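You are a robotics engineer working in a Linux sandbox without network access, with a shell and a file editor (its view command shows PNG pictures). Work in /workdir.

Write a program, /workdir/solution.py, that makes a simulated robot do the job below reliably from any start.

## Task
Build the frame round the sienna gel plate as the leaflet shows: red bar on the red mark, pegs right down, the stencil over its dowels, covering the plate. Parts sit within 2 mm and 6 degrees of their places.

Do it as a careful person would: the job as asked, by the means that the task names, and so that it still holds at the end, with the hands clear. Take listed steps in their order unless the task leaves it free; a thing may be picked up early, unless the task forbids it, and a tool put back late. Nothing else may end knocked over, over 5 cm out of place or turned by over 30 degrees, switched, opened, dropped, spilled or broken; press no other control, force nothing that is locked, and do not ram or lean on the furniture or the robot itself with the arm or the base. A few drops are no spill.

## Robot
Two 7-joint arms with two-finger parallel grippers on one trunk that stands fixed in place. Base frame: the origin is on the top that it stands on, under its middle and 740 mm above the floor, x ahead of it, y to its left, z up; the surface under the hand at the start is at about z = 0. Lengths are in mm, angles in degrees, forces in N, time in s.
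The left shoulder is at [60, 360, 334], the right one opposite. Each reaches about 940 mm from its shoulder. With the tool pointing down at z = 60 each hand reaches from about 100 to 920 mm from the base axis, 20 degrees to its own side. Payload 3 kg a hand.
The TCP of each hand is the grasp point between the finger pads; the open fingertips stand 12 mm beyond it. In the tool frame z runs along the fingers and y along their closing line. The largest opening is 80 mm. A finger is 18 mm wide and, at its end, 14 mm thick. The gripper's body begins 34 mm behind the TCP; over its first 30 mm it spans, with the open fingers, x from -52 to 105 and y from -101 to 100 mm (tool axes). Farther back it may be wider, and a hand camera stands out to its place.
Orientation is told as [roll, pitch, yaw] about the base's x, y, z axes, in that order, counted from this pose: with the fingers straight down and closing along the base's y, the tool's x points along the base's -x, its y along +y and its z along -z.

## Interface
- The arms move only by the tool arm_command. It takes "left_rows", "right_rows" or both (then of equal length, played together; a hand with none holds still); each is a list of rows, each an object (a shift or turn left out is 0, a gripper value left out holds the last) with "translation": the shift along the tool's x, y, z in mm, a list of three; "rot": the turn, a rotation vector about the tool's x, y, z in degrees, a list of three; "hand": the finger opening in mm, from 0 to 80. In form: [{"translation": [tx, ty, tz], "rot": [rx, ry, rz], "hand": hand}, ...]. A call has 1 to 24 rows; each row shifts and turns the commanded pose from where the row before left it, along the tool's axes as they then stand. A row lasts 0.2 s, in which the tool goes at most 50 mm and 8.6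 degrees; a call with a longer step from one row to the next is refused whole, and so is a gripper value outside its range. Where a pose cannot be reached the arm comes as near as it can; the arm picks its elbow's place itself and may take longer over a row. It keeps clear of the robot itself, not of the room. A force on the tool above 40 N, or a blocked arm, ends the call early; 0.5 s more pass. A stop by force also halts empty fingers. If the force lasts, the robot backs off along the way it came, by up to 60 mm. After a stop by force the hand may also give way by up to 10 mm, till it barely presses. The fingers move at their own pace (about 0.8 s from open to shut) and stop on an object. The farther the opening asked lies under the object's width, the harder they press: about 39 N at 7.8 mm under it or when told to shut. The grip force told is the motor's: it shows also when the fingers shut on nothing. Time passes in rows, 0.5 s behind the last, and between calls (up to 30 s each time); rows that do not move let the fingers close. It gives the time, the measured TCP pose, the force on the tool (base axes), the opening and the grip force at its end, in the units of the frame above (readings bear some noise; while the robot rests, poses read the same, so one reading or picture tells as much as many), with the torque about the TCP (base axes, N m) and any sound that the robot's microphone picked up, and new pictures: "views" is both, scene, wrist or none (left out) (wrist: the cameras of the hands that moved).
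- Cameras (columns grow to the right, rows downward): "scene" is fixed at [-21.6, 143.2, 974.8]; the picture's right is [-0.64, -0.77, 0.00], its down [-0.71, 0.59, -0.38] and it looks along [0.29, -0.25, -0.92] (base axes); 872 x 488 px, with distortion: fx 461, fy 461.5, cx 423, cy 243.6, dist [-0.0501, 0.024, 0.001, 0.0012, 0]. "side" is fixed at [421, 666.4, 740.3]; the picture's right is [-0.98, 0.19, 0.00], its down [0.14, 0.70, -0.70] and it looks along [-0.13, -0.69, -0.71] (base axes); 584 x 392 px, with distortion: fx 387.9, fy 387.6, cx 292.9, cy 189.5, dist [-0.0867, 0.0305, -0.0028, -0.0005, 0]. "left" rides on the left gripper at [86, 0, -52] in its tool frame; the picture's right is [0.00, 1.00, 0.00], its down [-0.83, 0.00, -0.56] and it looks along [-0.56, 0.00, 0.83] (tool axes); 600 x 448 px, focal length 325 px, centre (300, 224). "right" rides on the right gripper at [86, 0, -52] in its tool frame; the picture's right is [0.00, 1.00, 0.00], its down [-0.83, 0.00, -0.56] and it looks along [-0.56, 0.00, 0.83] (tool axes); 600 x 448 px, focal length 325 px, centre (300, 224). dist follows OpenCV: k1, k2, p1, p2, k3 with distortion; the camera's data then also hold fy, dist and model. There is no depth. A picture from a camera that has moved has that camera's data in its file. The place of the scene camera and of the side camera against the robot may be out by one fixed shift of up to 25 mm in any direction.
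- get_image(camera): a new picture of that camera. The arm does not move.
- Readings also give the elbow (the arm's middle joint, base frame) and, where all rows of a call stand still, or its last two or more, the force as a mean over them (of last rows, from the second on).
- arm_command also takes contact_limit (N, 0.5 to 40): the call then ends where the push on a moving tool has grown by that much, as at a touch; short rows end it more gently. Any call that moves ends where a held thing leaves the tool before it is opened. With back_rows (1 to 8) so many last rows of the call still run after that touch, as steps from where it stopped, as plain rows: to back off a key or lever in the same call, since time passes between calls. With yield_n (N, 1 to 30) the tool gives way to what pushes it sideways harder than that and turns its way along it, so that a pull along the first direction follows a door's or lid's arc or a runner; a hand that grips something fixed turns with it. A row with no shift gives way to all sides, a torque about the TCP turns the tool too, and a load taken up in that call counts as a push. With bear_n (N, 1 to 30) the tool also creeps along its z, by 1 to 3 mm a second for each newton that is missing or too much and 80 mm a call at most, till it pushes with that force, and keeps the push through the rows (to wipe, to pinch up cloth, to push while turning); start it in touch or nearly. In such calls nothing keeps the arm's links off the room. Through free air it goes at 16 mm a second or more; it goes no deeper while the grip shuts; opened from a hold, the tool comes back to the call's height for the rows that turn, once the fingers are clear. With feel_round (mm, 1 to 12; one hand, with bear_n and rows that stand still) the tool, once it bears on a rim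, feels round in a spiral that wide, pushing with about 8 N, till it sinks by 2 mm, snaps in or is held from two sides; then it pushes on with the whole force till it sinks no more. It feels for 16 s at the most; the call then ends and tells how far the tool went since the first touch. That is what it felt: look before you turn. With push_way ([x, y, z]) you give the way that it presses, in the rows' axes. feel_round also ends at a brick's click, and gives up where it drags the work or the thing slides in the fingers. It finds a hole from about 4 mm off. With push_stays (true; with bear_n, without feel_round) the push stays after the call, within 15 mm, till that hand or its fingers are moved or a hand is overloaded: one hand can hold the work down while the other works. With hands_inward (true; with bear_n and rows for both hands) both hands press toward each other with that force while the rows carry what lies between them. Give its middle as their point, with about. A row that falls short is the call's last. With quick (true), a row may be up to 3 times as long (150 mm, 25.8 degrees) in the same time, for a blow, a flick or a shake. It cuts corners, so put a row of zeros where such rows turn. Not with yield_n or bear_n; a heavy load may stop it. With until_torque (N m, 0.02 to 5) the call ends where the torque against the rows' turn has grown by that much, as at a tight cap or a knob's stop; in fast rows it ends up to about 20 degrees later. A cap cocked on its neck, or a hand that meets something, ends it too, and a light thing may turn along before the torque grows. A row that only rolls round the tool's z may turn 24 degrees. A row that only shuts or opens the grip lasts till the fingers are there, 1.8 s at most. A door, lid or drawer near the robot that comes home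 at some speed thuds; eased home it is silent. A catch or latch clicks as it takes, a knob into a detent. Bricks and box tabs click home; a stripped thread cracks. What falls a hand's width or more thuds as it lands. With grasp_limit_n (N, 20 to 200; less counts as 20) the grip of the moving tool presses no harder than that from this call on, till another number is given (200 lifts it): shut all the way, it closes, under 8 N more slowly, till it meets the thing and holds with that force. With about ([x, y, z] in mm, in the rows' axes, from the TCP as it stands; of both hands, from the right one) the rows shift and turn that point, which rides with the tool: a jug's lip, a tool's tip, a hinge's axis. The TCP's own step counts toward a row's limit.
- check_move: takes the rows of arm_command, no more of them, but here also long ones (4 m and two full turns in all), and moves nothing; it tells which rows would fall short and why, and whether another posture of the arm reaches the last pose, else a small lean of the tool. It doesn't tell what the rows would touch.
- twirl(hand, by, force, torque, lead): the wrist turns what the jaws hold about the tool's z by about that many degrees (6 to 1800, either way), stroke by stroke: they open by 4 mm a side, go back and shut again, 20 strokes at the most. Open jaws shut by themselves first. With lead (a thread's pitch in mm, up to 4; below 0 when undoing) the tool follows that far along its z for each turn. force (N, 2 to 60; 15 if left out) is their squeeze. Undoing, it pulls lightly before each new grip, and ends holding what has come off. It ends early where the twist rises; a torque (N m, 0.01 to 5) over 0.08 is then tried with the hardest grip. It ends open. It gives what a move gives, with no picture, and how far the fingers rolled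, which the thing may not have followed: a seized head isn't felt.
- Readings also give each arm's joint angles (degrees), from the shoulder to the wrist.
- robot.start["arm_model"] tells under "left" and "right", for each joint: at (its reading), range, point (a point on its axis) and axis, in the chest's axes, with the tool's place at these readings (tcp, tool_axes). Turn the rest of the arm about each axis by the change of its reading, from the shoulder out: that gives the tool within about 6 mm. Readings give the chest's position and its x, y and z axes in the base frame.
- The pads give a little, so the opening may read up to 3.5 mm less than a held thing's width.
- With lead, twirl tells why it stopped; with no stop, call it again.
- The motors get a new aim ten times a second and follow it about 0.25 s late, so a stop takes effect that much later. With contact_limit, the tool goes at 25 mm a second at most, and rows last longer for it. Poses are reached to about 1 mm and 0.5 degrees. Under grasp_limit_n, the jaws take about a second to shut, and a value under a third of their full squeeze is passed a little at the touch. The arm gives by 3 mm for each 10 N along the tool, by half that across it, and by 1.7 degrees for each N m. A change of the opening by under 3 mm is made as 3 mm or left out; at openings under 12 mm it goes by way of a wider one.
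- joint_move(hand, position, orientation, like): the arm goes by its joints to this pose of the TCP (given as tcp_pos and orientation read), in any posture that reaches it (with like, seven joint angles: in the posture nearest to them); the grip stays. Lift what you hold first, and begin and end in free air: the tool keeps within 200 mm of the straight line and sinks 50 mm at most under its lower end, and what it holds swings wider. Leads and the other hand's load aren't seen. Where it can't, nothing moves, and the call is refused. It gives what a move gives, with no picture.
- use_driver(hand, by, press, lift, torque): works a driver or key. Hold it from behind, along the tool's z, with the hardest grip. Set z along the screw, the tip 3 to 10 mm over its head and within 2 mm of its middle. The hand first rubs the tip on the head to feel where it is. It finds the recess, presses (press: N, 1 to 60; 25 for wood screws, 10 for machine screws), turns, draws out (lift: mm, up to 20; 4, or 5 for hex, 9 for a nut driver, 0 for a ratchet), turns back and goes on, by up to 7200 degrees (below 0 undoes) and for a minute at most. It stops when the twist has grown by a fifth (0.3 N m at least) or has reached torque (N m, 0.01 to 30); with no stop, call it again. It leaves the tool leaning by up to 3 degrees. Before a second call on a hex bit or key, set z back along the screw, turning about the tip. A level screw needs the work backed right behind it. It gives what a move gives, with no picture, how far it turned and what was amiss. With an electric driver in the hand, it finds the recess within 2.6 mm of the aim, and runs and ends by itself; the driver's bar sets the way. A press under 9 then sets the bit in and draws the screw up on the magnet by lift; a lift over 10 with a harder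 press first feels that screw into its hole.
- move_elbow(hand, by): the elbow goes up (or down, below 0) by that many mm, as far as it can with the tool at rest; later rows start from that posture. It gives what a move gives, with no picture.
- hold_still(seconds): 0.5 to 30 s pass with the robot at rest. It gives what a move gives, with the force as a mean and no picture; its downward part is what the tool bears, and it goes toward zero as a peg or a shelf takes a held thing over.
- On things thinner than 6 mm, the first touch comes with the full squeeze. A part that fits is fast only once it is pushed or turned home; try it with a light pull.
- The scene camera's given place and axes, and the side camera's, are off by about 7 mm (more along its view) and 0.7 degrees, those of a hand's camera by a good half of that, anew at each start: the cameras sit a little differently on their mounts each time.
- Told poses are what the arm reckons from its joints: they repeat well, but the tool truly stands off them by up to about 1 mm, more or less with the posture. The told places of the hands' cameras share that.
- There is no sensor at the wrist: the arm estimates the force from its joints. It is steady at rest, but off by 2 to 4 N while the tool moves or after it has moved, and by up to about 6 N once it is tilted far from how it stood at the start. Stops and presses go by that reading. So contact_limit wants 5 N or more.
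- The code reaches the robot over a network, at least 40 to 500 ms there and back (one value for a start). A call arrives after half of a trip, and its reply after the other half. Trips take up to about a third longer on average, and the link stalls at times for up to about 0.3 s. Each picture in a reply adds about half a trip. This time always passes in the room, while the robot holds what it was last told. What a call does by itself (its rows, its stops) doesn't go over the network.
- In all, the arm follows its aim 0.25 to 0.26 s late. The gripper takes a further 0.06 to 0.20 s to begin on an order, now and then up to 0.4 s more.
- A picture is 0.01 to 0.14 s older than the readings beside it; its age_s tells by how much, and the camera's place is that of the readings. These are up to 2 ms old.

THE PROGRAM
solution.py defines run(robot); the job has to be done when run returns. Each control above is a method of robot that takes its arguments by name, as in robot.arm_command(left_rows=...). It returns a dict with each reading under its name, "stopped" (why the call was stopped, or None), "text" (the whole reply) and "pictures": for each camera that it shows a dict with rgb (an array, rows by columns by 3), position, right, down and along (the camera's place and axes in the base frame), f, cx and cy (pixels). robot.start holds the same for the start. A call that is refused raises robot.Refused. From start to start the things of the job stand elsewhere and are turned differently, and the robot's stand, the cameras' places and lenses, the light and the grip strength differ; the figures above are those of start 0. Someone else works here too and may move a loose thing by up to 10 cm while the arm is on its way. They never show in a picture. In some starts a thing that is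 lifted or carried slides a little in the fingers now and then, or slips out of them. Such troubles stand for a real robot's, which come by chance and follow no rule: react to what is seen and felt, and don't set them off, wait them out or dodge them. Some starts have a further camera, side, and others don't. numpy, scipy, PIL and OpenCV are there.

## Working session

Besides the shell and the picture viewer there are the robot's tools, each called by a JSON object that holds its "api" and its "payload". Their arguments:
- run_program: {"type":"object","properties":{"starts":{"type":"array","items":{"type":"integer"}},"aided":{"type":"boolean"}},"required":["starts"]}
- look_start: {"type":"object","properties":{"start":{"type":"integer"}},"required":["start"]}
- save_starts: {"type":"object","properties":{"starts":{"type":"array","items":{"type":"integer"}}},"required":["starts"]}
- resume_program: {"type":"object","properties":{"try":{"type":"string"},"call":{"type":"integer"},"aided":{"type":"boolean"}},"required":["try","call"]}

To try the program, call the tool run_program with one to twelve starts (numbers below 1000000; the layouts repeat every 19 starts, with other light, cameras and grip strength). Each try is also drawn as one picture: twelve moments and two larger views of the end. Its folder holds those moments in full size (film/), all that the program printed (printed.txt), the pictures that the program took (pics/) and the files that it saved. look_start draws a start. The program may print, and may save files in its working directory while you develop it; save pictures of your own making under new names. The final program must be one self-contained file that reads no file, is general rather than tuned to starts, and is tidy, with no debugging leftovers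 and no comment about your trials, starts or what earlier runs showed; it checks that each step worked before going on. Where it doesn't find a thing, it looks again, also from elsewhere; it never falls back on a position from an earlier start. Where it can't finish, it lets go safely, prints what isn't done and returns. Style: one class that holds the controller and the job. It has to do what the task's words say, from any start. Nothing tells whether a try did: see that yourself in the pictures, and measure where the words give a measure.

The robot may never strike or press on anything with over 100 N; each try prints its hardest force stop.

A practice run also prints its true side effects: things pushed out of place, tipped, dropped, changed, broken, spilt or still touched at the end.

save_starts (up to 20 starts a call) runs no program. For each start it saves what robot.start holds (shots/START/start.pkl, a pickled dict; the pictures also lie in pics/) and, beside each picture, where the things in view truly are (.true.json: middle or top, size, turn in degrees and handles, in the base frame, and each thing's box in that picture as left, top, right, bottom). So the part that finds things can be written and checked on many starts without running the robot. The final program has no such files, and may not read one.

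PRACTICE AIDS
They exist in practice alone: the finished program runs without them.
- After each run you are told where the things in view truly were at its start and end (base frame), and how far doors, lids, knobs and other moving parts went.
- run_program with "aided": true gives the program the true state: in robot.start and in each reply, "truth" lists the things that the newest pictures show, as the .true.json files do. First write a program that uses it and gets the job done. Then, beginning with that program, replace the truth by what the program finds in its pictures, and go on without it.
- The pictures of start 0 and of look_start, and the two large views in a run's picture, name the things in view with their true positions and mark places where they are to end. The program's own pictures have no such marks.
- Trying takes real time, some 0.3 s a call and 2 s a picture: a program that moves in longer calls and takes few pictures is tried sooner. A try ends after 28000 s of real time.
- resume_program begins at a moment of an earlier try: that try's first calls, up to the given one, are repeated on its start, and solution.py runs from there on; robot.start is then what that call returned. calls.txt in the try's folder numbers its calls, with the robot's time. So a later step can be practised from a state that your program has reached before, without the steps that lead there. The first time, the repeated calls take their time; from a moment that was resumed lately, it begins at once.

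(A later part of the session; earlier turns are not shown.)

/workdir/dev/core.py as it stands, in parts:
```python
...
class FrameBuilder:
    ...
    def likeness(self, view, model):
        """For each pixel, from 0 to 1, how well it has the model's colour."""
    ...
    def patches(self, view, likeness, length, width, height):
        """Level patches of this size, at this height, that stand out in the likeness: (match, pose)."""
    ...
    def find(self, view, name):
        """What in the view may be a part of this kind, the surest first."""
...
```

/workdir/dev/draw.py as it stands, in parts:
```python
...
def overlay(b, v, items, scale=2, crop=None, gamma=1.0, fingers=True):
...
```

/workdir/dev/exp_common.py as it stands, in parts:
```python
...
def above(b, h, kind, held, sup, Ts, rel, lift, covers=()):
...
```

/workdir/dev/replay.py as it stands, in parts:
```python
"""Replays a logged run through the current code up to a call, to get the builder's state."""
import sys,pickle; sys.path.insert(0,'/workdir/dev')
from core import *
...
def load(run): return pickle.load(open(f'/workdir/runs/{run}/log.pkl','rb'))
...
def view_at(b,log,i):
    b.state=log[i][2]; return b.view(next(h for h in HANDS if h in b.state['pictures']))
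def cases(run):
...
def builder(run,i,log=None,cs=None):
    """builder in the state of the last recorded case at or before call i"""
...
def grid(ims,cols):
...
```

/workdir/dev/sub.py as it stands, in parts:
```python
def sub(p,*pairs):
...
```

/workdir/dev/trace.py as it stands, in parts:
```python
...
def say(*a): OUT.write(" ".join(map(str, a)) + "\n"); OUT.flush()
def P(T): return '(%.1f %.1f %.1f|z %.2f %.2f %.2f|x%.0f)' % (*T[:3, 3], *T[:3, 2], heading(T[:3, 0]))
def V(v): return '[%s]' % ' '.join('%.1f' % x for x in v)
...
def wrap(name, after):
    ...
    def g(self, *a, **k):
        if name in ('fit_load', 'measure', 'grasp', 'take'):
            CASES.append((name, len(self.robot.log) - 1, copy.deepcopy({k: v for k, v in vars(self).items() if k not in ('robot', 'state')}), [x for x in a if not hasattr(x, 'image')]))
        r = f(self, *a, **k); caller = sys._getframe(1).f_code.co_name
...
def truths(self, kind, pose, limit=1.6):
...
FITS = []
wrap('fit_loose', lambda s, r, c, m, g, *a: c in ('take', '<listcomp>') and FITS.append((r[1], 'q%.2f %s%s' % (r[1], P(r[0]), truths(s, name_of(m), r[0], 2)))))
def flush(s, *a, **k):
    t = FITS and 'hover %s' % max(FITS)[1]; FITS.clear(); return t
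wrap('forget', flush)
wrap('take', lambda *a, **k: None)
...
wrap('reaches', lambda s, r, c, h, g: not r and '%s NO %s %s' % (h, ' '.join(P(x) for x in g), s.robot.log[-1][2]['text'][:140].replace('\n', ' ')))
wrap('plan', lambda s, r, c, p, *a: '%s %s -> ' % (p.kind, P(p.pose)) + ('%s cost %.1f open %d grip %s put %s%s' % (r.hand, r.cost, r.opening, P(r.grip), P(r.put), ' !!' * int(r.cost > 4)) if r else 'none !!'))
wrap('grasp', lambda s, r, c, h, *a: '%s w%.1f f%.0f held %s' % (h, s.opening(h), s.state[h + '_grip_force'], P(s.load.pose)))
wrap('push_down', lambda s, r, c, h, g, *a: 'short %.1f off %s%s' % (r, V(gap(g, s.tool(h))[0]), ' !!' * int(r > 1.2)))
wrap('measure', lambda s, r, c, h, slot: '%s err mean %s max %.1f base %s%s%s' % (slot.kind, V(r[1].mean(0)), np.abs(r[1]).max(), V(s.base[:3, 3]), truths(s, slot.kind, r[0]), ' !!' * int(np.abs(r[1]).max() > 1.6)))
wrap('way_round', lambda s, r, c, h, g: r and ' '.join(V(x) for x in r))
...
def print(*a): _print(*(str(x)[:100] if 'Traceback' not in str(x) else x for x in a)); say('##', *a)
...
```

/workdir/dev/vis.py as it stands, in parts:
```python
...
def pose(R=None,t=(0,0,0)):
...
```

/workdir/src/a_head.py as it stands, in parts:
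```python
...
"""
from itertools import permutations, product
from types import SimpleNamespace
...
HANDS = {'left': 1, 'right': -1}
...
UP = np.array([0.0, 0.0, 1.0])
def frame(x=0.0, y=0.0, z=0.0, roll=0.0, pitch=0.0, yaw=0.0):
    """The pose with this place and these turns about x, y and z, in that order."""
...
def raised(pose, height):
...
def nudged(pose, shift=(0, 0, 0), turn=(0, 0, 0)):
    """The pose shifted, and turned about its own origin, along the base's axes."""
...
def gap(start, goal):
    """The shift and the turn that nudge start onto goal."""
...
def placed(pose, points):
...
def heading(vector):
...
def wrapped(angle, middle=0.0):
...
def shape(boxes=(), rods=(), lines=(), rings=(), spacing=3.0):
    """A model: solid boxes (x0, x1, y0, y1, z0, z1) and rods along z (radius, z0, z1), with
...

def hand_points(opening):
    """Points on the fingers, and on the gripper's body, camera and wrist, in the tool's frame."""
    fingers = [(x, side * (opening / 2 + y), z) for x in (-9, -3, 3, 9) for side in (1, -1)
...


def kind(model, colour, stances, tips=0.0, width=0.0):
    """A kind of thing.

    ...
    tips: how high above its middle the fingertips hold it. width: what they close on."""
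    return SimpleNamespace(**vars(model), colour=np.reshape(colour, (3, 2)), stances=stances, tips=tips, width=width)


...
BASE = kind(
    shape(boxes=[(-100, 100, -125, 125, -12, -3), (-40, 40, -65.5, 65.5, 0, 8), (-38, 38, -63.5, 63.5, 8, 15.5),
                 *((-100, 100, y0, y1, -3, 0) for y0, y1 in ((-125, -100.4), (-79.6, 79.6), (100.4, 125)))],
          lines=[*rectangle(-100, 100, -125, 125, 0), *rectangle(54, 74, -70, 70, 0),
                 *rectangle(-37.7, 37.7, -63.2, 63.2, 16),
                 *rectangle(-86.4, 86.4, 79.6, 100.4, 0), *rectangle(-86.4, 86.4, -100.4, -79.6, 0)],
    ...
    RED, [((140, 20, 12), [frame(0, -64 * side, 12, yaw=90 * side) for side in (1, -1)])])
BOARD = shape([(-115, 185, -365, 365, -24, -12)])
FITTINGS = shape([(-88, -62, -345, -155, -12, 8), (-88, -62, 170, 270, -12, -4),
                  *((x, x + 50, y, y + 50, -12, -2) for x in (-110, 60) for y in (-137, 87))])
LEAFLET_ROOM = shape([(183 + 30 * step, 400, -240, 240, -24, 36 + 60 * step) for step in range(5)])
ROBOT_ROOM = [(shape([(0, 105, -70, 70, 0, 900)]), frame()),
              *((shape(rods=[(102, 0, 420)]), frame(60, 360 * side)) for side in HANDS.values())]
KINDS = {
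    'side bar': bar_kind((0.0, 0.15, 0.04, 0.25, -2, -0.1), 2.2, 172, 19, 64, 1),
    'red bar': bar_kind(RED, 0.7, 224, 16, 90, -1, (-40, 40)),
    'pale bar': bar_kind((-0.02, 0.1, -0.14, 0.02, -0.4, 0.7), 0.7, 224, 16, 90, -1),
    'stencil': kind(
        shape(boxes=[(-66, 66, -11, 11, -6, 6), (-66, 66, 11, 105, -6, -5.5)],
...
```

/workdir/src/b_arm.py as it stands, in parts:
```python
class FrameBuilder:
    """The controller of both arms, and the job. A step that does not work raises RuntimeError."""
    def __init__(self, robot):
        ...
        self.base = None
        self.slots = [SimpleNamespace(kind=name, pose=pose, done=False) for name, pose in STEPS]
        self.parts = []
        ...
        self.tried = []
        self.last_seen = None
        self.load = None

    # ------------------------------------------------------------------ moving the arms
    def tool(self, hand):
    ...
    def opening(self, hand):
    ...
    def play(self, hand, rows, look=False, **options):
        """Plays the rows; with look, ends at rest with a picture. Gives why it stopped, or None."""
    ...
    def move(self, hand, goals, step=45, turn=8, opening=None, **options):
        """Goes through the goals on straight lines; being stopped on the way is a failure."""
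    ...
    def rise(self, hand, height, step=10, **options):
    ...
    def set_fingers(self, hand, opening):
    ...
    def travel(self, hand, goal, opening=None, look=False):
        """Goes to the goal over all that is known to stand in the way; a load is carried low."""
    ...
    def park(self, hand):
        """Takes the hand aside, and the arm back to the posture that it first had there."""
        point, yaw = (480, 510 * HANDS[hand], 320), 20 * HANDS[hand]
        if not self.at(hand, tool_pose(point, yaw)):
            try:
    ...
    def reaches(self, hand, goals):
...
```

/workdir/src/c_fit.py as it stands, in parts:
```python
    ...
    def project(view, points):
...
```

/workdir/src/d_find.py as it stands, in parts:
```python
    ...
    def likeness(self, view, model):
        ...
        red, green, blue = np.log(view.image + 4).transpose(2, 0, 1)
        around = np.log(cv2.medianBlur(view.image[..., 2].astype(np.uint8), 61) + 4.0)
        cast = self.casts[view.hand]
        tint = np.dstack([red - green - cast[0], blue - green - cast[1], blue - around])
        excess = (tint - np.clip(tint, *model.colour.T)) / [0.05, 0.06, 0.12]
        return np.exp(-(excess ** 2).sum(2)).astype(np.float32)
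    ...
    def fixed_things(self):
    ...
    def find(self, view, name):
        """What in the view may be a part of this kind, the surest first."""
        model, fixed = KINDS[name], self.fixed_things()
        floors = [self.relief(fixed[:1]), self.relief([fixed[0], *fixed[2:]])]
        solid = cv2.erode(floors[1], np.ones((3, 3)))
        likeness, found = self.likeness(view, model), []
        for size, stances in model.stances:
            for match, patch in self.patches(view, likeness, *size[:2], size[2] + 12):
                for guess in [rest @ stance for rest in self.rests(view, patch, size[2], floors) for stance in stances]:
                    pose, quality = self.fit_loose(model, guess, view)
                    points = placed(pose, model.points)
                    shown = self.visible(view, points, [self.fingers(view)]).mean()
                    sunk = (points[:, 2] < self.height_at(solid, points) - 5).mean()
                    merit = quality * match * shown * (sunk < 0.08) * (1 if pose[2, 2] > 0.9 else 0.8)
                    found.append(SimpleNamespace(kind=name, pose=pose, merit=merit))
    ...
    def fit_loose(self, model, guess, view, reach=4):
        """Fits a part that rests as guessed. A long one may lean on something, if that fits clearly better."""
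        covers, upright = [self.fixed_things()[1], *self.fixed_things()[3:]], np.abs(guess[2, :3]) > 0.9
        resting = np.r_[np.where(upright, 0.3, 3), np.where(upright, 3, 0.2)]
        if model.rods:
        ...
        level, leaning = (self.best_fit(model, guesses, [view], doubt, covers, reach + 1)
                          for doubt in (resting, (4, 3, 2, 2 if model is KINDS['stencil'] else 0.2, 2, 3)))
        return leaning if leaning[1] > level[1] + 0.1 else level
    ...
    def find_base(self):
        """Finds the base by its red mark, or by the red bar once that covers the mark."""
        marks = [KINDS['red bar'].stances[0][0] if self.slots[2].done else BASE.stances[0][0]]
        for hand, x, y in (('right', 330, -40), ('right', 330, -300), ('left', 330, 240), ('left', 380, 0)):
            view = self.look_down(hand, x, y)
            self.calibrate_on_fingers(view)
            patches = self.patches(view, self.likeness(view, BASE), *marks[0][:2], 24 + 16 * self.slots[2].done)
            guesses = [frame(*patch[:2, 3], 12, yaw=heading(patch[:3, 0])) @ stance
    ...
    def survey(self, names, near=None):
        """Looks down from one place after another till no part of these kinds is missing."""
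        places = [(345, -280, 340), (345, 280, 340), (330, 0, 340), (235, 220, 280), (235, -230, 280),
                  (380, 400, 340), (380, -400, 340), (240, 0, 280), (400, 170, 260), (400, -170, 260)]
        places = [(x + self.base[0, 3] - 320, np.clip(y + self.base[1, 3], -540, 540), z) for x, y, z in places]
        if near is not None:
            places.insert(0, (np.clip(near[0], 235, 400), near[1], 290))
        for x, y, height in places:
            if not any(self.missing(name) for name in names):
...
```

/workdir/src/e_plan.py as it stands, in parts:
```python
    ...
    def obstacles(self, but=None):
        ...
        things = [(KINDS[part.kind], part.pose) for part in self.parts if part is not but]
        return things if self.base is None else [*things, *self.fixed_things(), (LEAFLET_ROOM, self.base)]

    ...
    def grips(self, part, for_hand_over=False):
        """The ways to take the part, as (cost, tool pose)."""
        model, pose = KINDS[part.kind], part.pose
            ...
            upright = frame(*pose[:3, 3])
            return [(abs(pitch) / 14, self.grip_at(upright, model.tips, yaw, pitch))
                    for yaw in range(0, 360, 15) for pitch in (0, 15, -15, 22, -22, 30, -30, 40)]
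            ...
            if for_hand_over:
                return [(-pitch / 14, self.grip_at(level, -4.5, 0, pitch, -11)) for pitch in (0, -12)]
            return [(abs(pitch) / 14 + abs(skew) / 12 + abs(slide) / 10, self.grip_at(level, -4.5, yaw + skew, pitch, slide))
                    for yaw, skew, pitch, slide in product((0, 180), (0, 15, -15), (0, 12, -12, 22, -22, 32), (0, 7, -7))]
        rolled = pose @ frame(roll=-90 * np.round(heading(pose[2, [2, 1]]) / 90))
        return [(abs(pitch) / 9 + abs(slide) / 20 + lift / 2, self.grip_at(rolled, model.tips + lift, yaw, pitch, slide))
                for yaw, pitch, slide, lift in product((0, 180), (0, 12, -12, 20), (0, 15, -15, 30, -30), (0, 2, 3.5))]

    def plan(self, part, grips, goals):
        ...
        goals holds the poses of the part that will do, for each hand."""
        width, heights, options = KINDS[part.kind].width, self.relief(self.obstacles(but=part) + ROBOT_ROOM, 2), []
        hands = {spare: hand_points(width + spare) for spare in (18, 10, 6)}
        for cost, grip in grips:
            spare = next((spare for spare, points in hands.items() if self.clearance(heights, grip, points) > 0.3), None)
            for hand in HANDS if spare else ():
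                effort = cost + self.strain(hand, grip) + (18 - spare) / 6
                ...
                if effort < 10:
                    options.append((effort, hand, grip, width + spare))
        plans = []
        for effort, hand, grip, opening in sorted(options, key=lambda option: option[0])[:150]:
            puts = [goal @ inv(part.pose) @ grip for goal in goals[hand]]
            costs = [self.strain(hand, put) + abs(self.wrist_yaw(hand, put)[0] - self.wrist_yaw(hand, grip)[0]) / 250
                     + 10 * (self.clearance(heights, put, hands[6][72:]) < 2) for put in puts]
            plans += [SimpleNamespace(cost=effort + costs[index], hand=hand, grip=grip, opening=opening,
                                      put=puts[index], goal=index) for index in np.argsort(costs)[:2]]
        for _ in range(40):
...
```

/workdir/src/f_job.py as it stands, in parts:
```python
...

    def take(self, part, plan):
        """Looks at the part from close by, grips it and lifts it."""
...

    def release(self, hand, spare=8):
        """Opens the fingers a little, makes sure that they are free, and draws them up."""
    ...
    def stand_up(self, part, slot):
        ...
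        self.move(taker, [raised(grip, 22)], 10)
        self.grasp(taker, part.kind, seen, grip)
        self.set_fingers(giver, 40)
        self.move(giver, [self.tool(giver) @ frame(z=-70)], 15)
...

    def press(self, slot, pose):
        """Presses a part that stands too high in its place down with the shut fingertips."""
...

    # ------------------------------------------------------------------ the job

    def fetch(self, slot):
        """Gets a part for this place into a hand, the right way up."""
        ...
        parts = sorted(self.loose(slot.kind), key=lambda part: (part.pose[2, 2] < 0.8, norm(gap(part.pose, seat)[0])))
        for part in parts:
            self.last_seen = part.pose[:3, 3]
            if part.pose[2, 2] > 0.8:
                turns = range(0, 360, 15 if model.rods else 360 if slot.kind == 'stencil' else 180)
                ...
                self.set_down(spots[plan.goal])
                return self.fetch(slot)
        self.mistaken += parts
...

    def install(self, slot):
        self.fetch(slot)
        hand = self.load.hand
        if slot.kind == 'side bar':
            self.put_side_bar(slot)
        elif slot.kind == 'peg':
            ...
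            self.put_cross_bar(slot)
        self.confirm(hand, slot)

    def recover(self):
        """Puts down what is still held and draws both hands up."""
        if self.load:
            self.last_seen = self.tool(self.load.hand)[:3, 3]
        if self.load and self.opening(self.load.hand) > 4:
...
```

View /tmp/m.png

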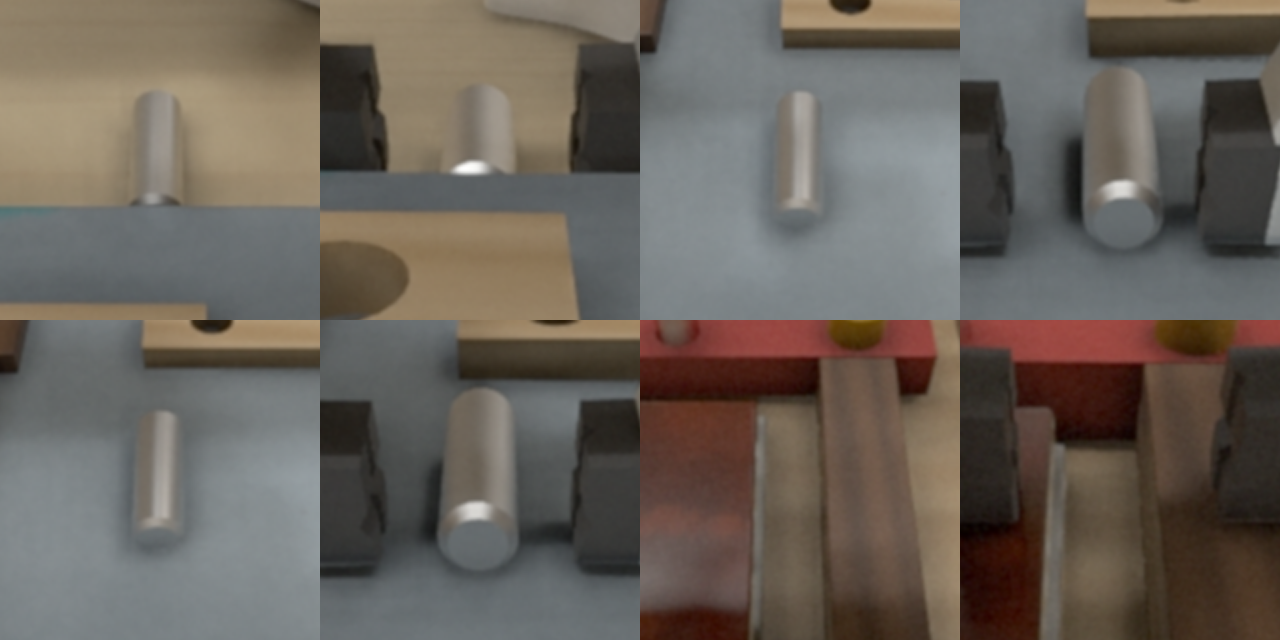

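```bash
cd /workdir
cat > /tmp/t.py <<'E'
import sys; sys.path.insert(0,'/workdir/dev')
from replay import *
run='027_start12'; log=load(run); cs=cases(run); ims=[]
idx=[i for i in range(361,400) if log[i][2].get('pictures')][:4]; print(idx)
for i in idx:
    b=builder(run,i,log,cs); v=view_at(b,log,i); m=KINDS['stencil']
    L=b.likeness(v,m); ps=b.patches(v,L,132,22,24)
    print(i,v.camera[:3,3],[(round(a,2),p[:2,3].round(),round(heading(p[:3,0]))) for a,p in ps[:3]],[(round(p.merit,2),p.pose[:3,3].round()) for p in b.find(v,'stencil')[:2]])
    if len(ims)<4: ims+= [overlay(b,v,[],1), cv2.cvtColor((L[::-1,::-1]*255).astype(np.uint8),cv2.COLOR_GRAY2BGR)]
print([t for t in b.state['truth'] if 'stencil' in t['name']])
grid(ims,2)
E
python /tmp/t.py
```

```text
[365, 370, 375, 378]
365 [357.22  31.17 287.13] [(0.33, array([514., -99.]), 164), (0.33, array([512., 156.]), 21), (0.33, array([454., 139.]), 15)] [(np.float64(0.04), array([464., -80.,  19.])), (np.float64(0.03), array([463., -80.,  21.]))]
370 [ 346.54 -271.94  335.16] [(0.43, array([686.,  -0.]), 0), (0.43, array([630.,  -0.]), 0), (0.42, array([727.,  -2.]), 173)] [(np.float64(0.04), array([ 429., -125.,   23.])), (np.float64(0.04), array([ 426., -130.,   22.]))]
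375 [342.72 289.06 338.03] [(0.41, array([622.,  41.]), 0), (0.41, array([676.,  41.]), 0), (0.4, array([727.,  45.]), 9)] [(np.float64(0.07), array([438., 141.,  19.])), (np.float64(0.06), array([436., 146.,  22.]))]
378 [326.92   9.56 338.03] [(0.38, array([609.,  44.]), 179), (0.38, array([666.,  33.]), 0), (0.38, array([636.,  36.]), 173)] [(np.float64(0.04), array([ 456., -128.,   21.])), (np.float64(0.03), array([ 459., -130.,   19.]))]
[{'name': 'framed pebble stencil', 'centre': [310.0, 48.0, 53.0], 'size': [132.0, 116.0, 13.0], 'yaw': -78.0, 'tilt': 7, 'foot_top_z': [40.0, 67.0]}]
```

View /tmp/m.png

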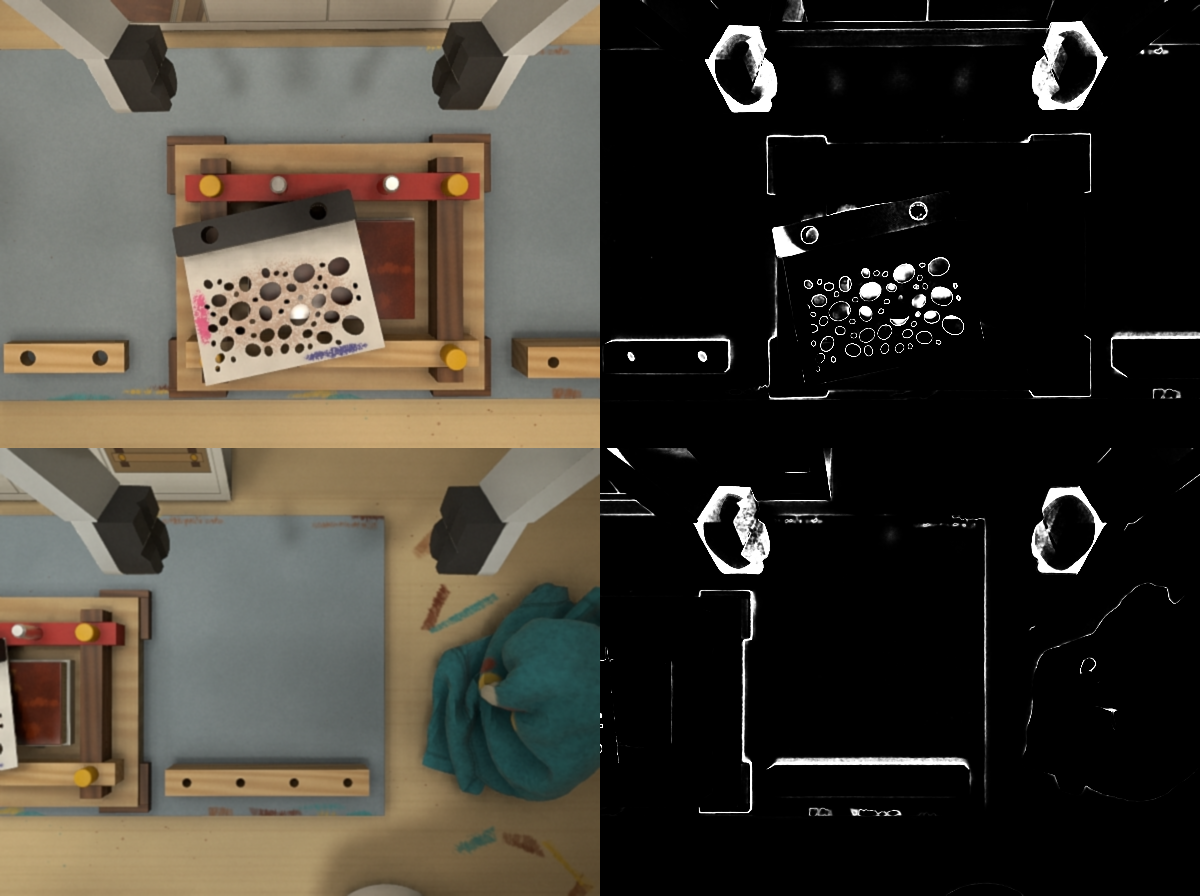

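```bash
cd /workdir && python - <<'E'
import sys; sys.path.insert(0,'/workdir/dev')
from sub import sub
sub('src/a_head.py',
("LEAFLET_ROOM = shape([(183 + 30 * step, 400, -240, 240, -24, 36 + 60 * step) for step in range(5)])",
 "SURROUNDINGS = shape([*((193 + 15 * step, 410, -225, 225, -24, 21 * step) for step in range(13)),\n                      (-130, 130, -630, -440, -24, 70), (-300, 410, -750, -630, -24, 900)])"),
("""    return SimpleNamespace(**vars(model), colour=np.reshape(colour, (3, 2)), stances=stances, tips=tips, width=width)""",
 """    return SimpleNamespace(**vars(model), colour=np.reshape(colour, (3, 2)), stances=stances, tips=tips, width=width)"""))
sub('src/b_arm.py',
("        point, yaw = (480, 510 * HANDS[hand], 320), 20 * HANDS[hand]\n",
 "        middle = 0 if self.base is None else round(self.base[1, 3], -1)\n        point, yaw = (480, middle + 490 * HANDS[hand], 330), 20 * HANDS[hand]\n"))
sub('src/d_find.py',
("""        around = np.log(cv2.medianBlur(view.image[..., 2].astype(np.uint8), 61) + 4.0)
""","""        around = np.log(cv2.medianBlur(view.image[..., 2].astype(np.uint8), 61) + 4.0)
        if model.colour[2, 1] < 0:
            around = np.maximum(around, np.median(blue))
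"""),
("""        model, fixed = KINDS[name], self.fixed_things()
        floors = [self.relief(fixed[:1]), self.relief([fixed[0], *fixed[2:]])]
        solid = cv2.erode(floors[1], np.ones((3, 3)))
        likeness, found = self.likeness(view, model), []
""","""        model, fixed = KINDS[name], self.fixed_things()
        floors = [self.relief(fixed[:1]), self.relief([fixed[0], *fixed[2:]])]
        solid = cv2.erode(floors[1], np.ones((3, 3)))
        if self.strayed:
            others = fixed + [(KINDS[part.kind], part.pose) for part in self.parts if part.kind != name]
            floors += [self.relief(others, margin) for margin in ((0,) if model.rods else (10, 50))]
        likeness, found = self.likeness(view, model), []
        if name == 'dowel':
            rim, local = self.project(view, placed(self.base, TRAY_RIM))
            if local[:, 2].min() > 50:
                cv2.polylines(likeness, [rim.astype(np.int32)], True, 0, int(7 * view.focal / local[:, 2].mean()))
"""),
("        covers, upright = [self.fixed_things()[1], *self.fixed_things()[3:]], np.abs(guess[2, :3]) > 0.9\n",
 "        covers, upright = self.fixed_things(), np.abs(guess[2, :3]) > 0.9\n"),
("(4, 3, 2, 2 if model is KINDS['stencil'] else 0.2, 2, 3)","(4, 3, 3, 3 if model is KINDS['stencil'] else 0.2, 3, 3)"),
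("""        marks = [KINDS['red bar'].stances[0][0] if self.slots[2].done else BASE.stances[0][0]]
""","""        length, width, _ = (KINDS['red bar'] if self.slots[2].done else BASE).stances[0][0]
"""),
("*marks[0][:2], 24 + 16","length, width, 24 + 16"),
("""        places = [(345, -280, 340), (345, 280, 340), (330, 0, 340), (235, 220, 280), (235, -230, 280),
                  (380, 400, 340), (380, -400, 340), (240, 0, 280), (400, 170, 260), (400, -170, 260)]
        places = [(x + self.base[0, 3] - 320, np.clip(y + self.base[1, 3], -540, 540), z) for x, y, z in places]
        if near is not None:
            places.insert(0, (np.clip(near[0], 235, 400), near[1], 290))
""","""        places = self.base[:3, 3] + [
            (25, -280, 315), (25, 280, 315), (10, 0, 315), (-85, 220, 255), (-85, -230, 255),
            (60, 400, 315), (60, -400, 315), (-80, 0, 255), (80, 170, 235), (80, -170, 235)]
        if near is not None:
            places = [np.clip(near + 300 * UP, places.min(0), [*places.max(0)[:2], 290]), *places]
"""))
sub('src/a_head.py',("BOARD = shape(","TRAY_RIM = [(-39, -64.5, 8), (39, -64.5, 8), (39, 64.5, 8), (-39, 64.5, 8)]\nBOARD = shape("))
sub('src/b_arm.py',("        self.last_seen = None\n","        self.last_seen = None\n        self.strayed = False\n"))
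sub('src/e_plan.py',
("(LEAFLET_ROOM, self.base)","(SURROUNDINGS, self.base)"),
('"""The ways to take the part, as (cost, tool pose)."""','"""The ways to take the part, as (cost, tool pose, width between the fingers)."""'),
("self.grip_at(upright, model.tips, yaw, pitch))","self.grip_at(upright, model.tips, yaw, pitch), model.width)"),
("self.grip_at(level, -4.5, 0, pitch, -11)) for pitch in (0, -12)]","self.grip_at(level, -4.5, 0, pitch, -11), model.width) for pitch in (0, -12)]"),
("""            return [(abs(pitch) / 14 + abs(skew) / 12 + abs(slide) / 10, self.grip_at(level, -4.5, yaw + skew, pitch, slide))
                    for yaw, skew, pitch, slide in product((0, 180), (0, 15, -15), (0, 12, -12, 22, -22, 32), (0, 7, -7))]
""","""            pitches = (0, 12, -12, 22, -22, 32)
            sideways = [(abs(pitch) / 14 + abs(skew) / 12 + abs(slide) / 8,
                         self.grip_at(level, -4.5, yaw + skew, pitch, slide), model.width)
                        for yaw, skew, pitch, slide in product((0, 180), (0, 15, -15), pitches, (0, 7, -7, 15, -15))]
            endways = [(2 + abs(pitch) / 14 + abs(slide) / 4 + (tips + 4.5) / 2,
                        self.grip_at(level @ frame(yaw=90), tips, yaw, pitch, slide), 36)
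                       for yaw, pitch, slide, tips in product((0, 180), pitches, (0, 4, -4, 7, -7), (-4.5, -1))]
            return sideways + endways
"""),
("""        return [(abs(pitch) / 9 + abs(slide) / 20 + lift / 2, self.grip_at(rolled, model.tips + lift, yaw, pitch, slide))
                for yaw, pitch, slide, lift in product((0, 180), (0, 12, -12, 20), (0, 15, -15, 30, -30), (0, 2, 3.5))]""",
"""        return [(abs(pitch) / 9 + abs(slide) / 20 + lift / 2,
                 self.grip_at(rolled, model.tips + lift, yaw, pitch, slide), model.width)
                for yaw, pitch, slide, lift in product((0, 180), (0, 12, -12, 20), (0, 15, -15, 30, -30), (0, 2, 3.5))]"""),
("""        width, heights, options = KINDS[part.kind].width, self.relief(self.obstacles(but=part) + ROBOT_ROOM, 2), []
        hands = {spare: hand_points(width + spare) for spare in (18, 10, 6)}
        for cost, grip in grips:
            spare = next((spare for spare, points in hands.items() if self.clearance(heights, grip, points) > 0.3), None)
""","""        heights, options = self.relief(self.obstacles(but=part) + ROBOT_ROOM, 2), []
        for cost, grip, width in grips:
            spare = next((spare for spare in (18, 10, 6) if self.clearance(heights, grip, hand_points(width + spare)) > 0.3), 0)
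"""),
("options.append((effort, hand, grip, width + spare))","options.append((effort, hand, grip, width, spare))"),
("for effort, hand, grip, opening in sorted","for effort, hand, grip, width, spare in sorted"),
("10 * (self.clearance(heights, put, hands[6][72:]) < 2)","10 * (self.clearance(heights, put, hand_points(width)[72:]) < 2)"),
("""hand=hand, grip=grip, opening=opening,
                                      put=puts[index]""","""hand=hand, grip=grip, width=width, spare=spare,
                                      put=puts[index]"""))
sub('src/a_head.py',("def hand_points(opening):","@cache\ndef hand_points(opening):"),("from itertools","from functools import cache\nfrom itertools"))
p='/workdir/src/f_job.py'; s=open(p).read()
a=s.index("    def take(self"); b=s.index("    def release(self")
s=s[:a]+'''    def look_again(self, hand, part, spread):
        """Fits the part anew in the hand's last picture. Gives the motion from its old pose to the new one."""
        model, view, before = KINDS[part.kind], self.view(hand), part.pose
        guesses = [before, *(nudged(before, shift) for shift in product((-spread, spread), (-spread, spread), (0,)))]
        fits = [self.fit_loose(model, guess, view, 7) for guess in guesses + part.rivals]
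        pose, quality = max(fits, key=lambda fit: fit[1] - min(0.1, 0.01 * norm(np.hstack(gap(before, fit[0])))))
        if quality < (0.3 if model.rods else 0.5):
            self.forget(part)
            self.mistaken.append(part)
            raise RuntimeError(f'the {part.kind} is not where it was seen')
        part.pose, part.rivals = pose, []
        shift, turn = gap(before, pose)
        if norm(shift) > 8 or pose[:3, 2] @ before[:3, 2] < 0.94:
            raise RuntimeError(f'the {part.kind} rests otherwise than it seemed')
        if model.rods:
            turn = UP * wrapped(heading(pose[:3, 2]) - heading(before[:3, 2])) * (abs(pose[2, 2]) < 0.8)
        return nudged(before, shift, turn) @ inv(before)

    def take(self, part, plan):
        """Grips the part and lifts it. It looks on the way down, and again before the fingers shut."""
        hand, grip = plan.hand, plan.grip
        self.last_seen = part.pose[:3, 3]
        self.travel(hand, raised(grip, 65), opening=max(50, plan.width + plan.spare), look=True)
        grip = self.look_again(hand, part, 3) @ grip
        self.move(hand, [raised(grip, 30)], 15, opening=plan.width + plan.spare)
        self.move(hand, [raised(grip, 6)], 4, contact_limit=10)
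        self.move(hand, [grip], 2, contact_limit=10, look=True)
        if norm(gap(grip, self.look_again(hand, part, 2) @ grip)[0]) > 4:
            raise RuntimeError(f'the {part.kind} is not between the fingers')
        self.forget(part)
        self.grasp(hand, part.kind, part.pose, plan.width)
        self.rise(hand, 20, 5)

    def grasp(self, hand, name, pose, width):
        """Shuts the fingers on the part at this pose."""
        held = inv(self.tool(hand)) @ pose
        held[1, 3] = 0
        self.set_fingers(hand, 0)
        if not width - 10 < self.opening(hand) < width + 3:
            raise RuntimeError(f'the fingers missed the {name}')
        self.load = SimpleNamespace(hand=hand, kind=name, pose=held)

'''+s[b:]
a=s.index("    def press(self"); b=s.index("    # ------------------------------------------------------------------ the job")
s=s[:a]+'''    def stand_over(self, slot, lift, opening):
        """Brings a hand over a place. Gives that hand, and its pose with the fingertips on the seated part."""
        top, seat = KINDS[slot.kind].points[:, 2].max(), self.base @ slot.pose
        heights = self.relief(self.obstacles(), 2)
        options = [(hand, self.grip_at(frame(*seat[:3, 3]), top, yaw)) for hand in HANDS for yaw in range(0, 360, 30)]
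        for hand, goal in sorted(options, key=lambda option: self.strain(*option)):
            if self.clearance(heights, raised(goal, 1.5), hand_points(0)) > 0 and self.reaches(hand, [goal]):
                self.travel(hand, raised(goal, lift), opening=opening)
                return hand, goal
        raise RuntimeError(f'no hand reaches the place of the {slot.kind}')

    def press(self, slot, proud):
        """Presses a part that stands proud of its place down with the shut fingertips."""
        hand, goal = self.stand_over(slot, proud + 25, 0)
        self.move(hand, [raised(goal, proud + 3)], 4)
        self.push_down(hand, goal, np.inf, 33)
        self.rise(hand, 30)
        return hand

    def measure(self, hand, slot):
        """Looks at a place from the hand over it, and from high above.

        Gives the pose of the part there and how far its corners are out, or None if the place is empty."""
        model, views = KINDS[slot.kind], []
        self.rise(hand, 35, 20, opening=80, look=True)
        for view in (self.view(hand), self.look_down(hand, self.base[0, 3] + 15, self.base[1, 3], 250)):
            self.track_base(view, [(model, self.base @ slot.pose)])
            views.append((view, self.base))
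        for view, base in views:
            view.camera, view.tool = (self.base @ inv(base) @ pose for pose in (view.camera, view.tool))
        seat = self.base @ slot.pose
        doubt = (0.7, 0.7, 3, 2, 2, 1) if model.rods else (3, 2, 3, 3, 2, 1)
        pose, quality = self.best_fit(model, [raised(seat, lift) for lift in (0, 3, 8, 14)], [view for view, _ in views],
                                      doubt, self.fixed_things()[2:], reach=6)
        return (pose, placed(pose, model.solids[0]) - placed(seat, model.solids[0])) if quality > 0.35 else None

    def confirm(self, slot, hand=None):
        """Makes sure that the part which was let go in this place sits right down, pressing it if need be."""
        hand = hand or self.stand_over(slot, 30, 80)[0]
        for _ in range(3):
            found = self.measure(hand, slot)
            if found is None:
                slot.filled = False
                raise RuntimeError(f'the {slot.kind} is not seen in its place')
            pose, errors = found
            if errors[:, 2].mean() < 1.2 and np.abs(errors).max() < 2.3:
                slot.done = True
                return
            if slot.kind.endswith('bar') or np.abs(errors[:, :2].mean(0)).max() > 3:
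                slot.filled = False
                self.parts.append(SimpleNamespace(kind=slot.kind, pose=pose, merit=0.5, rivals=[]))
                break
            hand = self.press(slot, errors[:, 2].max())
        raise RuntimeError(f'the {slot.kind} does not sit right down')

'''+s[b:]
open(p,'w').write(s)
sub('src/f_job.py',
("""        self.grasp(taker, part.kind, seen, grip)
""","""        self.move(taker, [grip], 3, contact_limit=10)
        self.grasp(taker, part.kind, seen, model.width)
"""),
("""    def install(self, slot):
        self.fetch(slot)
""","""    def install(self, slot):
        if slot.filled:
            return self.confirm(slot)
        self.fetch(slot)
"""),
("        self.confirm(hand, slot)\n","        slot.filled = True\n        self.confirm(slot, hand)\n"),
("""        if self.load:
            self.last_seen""","""        self.strayed = True
        if self.load:
            self.last_seen"""),
("            self.last_seen = part.pose[:3, 3]\n            if part.pose[2, 2] > 0.8:","            if part.pose[2, 2] > 0.8:"),
("    def fetch(self, slot):","    def fetch(self, slot, may_move=True):"),
("""        for part in parts:
            spots =""","""        for part in parts if may_move else ():
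            spots ="""),
("return self.fetch(slot)","return self.fetch(slot, may_move=False)"))
sub('src/b_arm.py',("pose=pose, done=False)","pose=pose, filled=False, done=False)"))
sub('dev/trace.py',
("wrap('fit_loose', lambda s, r, c, m, g, *a: c in ('take', '<listcomp>') and","wrap('fit_loose', lambda s, r, c, m, g, *a: c in ('look_again', '<listcomp>') and"),
("wrap('forget', flush)","wrap('look_again', lambda s, r, c, h, part, spread: '%s %s q%.2f%s' % (part.kind, P(part.pose), (max(FITS)[0], FITS.clear())[0], truths(s, part.kind, part.pose, 2.2)))"),
("r.hand, r.cost, r.opening,","r.hand, r.cost, r.width + r.spare,"),
("wrap('measure', lambda s, r, c, h, slot: '%s","wrap('measure', lambda s, r, c, h, slot: r and '%s"),
("('fit_load', 'measure', 'grasp', 'take')","('fit_load', 'measure', 'grasp', 'take', 'survey', 'plan')"),
("[x for x in a if not hasattr(x, 'image')]","copy.deepcopy([x for x in a[:2] if not hasattr(x, 'image') and not isinstance(x, list)])"))
E
cat > dev/drops.py <<'E'

# dev only: lets each kind's parts go once somewhere on the way, to practise the recovery
_travel = FrameBuilder.travel; DROPPED = {}
def dropping(self, hand, goal, opening=None, look=False):
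    n = sum(s.done for s in self.slots)
    if self.load and self.load.hand == hand and sys._getframe(1).f_code.co_name == 'aim' and n not in DROPPED and n in DROP_AT:
        DROPPED[n] = 1; rng = np.random.default_rng(int(abs(self.robot.start['left_tcp_pos'][0]) * 10) + n + SEED); move = self.move
        def part_way(hand, goals, step=45, turn=8, **k):
            rows = self.rows(self.tool(hand), goals, step, turn); del self.move
            self.play(hand, rows[:max(1, int(len(rows) * rng.uniform(.25, 1.05)))])
            self.set_fingers(hand, 45); self.rise(hand, 25); self.set_fingers(hand, 0)
            say('## DROP', self.load.kind, V(self.tool(hand)[:3, 3]), [(t['centre'], t['tilt']) for t in self.state.get('truth', []) if self.load.kind.split()[0] in t['name'] and 'tilt' in t and norm(np.subtract(t['centre'], self.tool(hand)[:3, 3])[:2]) < 90])
            raise RuntimeError('dropped on purpose')
        self.move = part_way
    return _travel(self, hand, goal, opening, look)
FrameBuilder.travel = dropping
DROP_AT = range(11); SEED = 0
E
python dev/build.py dev dev/trace.py dev/drops.py
cat > /tmp/t.py <<'E'
import sys,time; sys.path.insert(0,'/workdir/dev')
from replay import *
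for run,idx,k in (('027_start12',(365,378),'stencil'),('027_start18',range(355,400),'dowel'),('026_start10',range(306,330),'dowel')):
  log=load(run); cs=cases(run)
  for i in idx:
    if not log[i][2].get('pictures'): continue
    b=builder(run,i,log,cs); b.strayed=True; v=view_at(b,log,i); t=time.time()
    if v.camera[2,3]>200: print(run,i,v.camera[:3,3].round(),[(round(float(p.merit),2),*map(int,p.pose[:3,3].round()),round(float(p.pose[2,2]),2)) for p in b.find(v,k)[:3]],'%.1fs'%(time.time()-t))
E
python /tmp/t.py
```

```text
1254 lines
027_start12 365 [357.  31. 287.] [(0.64, 356, 58, 48, 0.99), (0.45, 357, 58, 49, 1.0), (0.44, 356, 54, 59, 1.0)] 5.8s
027_start12 378 [327.  10. 338.] [(0.75, 356, 58, 48, 0.99), (0.75, 356, 58, 48, 0.99), (0.75, 356, 58, 48, 0.99)] 6.6s
027_start18 360 [399. 162. 287.] [(0.38, 386, -20, 58, 1.0), (0.35, 385, -19, 59, 1.0), (0.21, 434, 152, 19, -0.0)] 0.5s
027_start18 365 [ 345. -276.  342.] [(0.42, 382, -46, 58, 1.0), (0.42, 382, -47, 59, 1.0), (0.18, 327, -446, 18, 1.0)] 0.6s
027_start18 380 [341. -70. 293.] [(0.33, 433, 152, 19, 0.0), (0.32, 430, 145, 28, 0.0), (0.32, 430, 144, 29, 0.0)] 0.7s
027_start18 385 [399. 158. 287.] [(0.41, 386, -20, 58, 1.0), (0.4, 386, -19, 59, 1.0), (0.23, 434, 153, 19, -0.0)] 0.6s
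027_start18 390 [ 344. -276.  341.] [(0.45, 382, -46, 58, 1.0), (0.44, 382, -47, 59, 1.0), (0.17, 330, -445, 18, 1.0)] 0.6s
027_start18 395 [345. 293. 338.] [(0.21, 435, 157, 19, 0.0), (0.16, 527, 200, 6, -0.0), (0.12, 419, 170, 31, 1.0)] 0.7s
027_start18 398 [298.  82. 287.] [(0.25, 432, 150, 19, -0.0), (0.05, 419, 166, 31, 1.0), (0.04, 337, 217, 31, 1.0)] 0.5s
026_start10 310 [237. 277. 285.] [(0.12, 71, 441, 6, 0.0), (0.12, 209, 72, 18, 0.0), (0.1, 77, 432, 18, 1.0)] 0.4s
026_start10 313 [297.  79. 283.] [(0.46, 360, -7, 38, -0.0), (0.33, 362, -4, 45, -0.0), (0.32, 362, -3, 46, -0.0)] 0.5s
026_start10 318 [368. -10. 295.] [(0.46, 383, -32, 57, 1.0), (0.45, 383, -32, 58, 1.0), (0.2, 365, -10, 30, 0.0)] 0.5s
026_start10 321 [ 348. -272.  345.] [(0.5, 382, -45, 57, 1.0), (0.49, 382, -46, 58, 1.0), (0.38, 366, -10, 30, 0.0)] 0.6s
026_start10 326 [346. 290. 334.] [(0.14, 539, 212, 6, -0.0), (0.13, 524, 200, 6, -0.0), (0.11, 523, 178, 6, -0.0)] 0.6s
026_start10 329 [344.  79. 285.] [(0.36, 381, -25, 57, 1.0), (0.36, 381, -25, 58, 1.0), (0.26, 363, -10, 30, -0.0)] 0.6s
```

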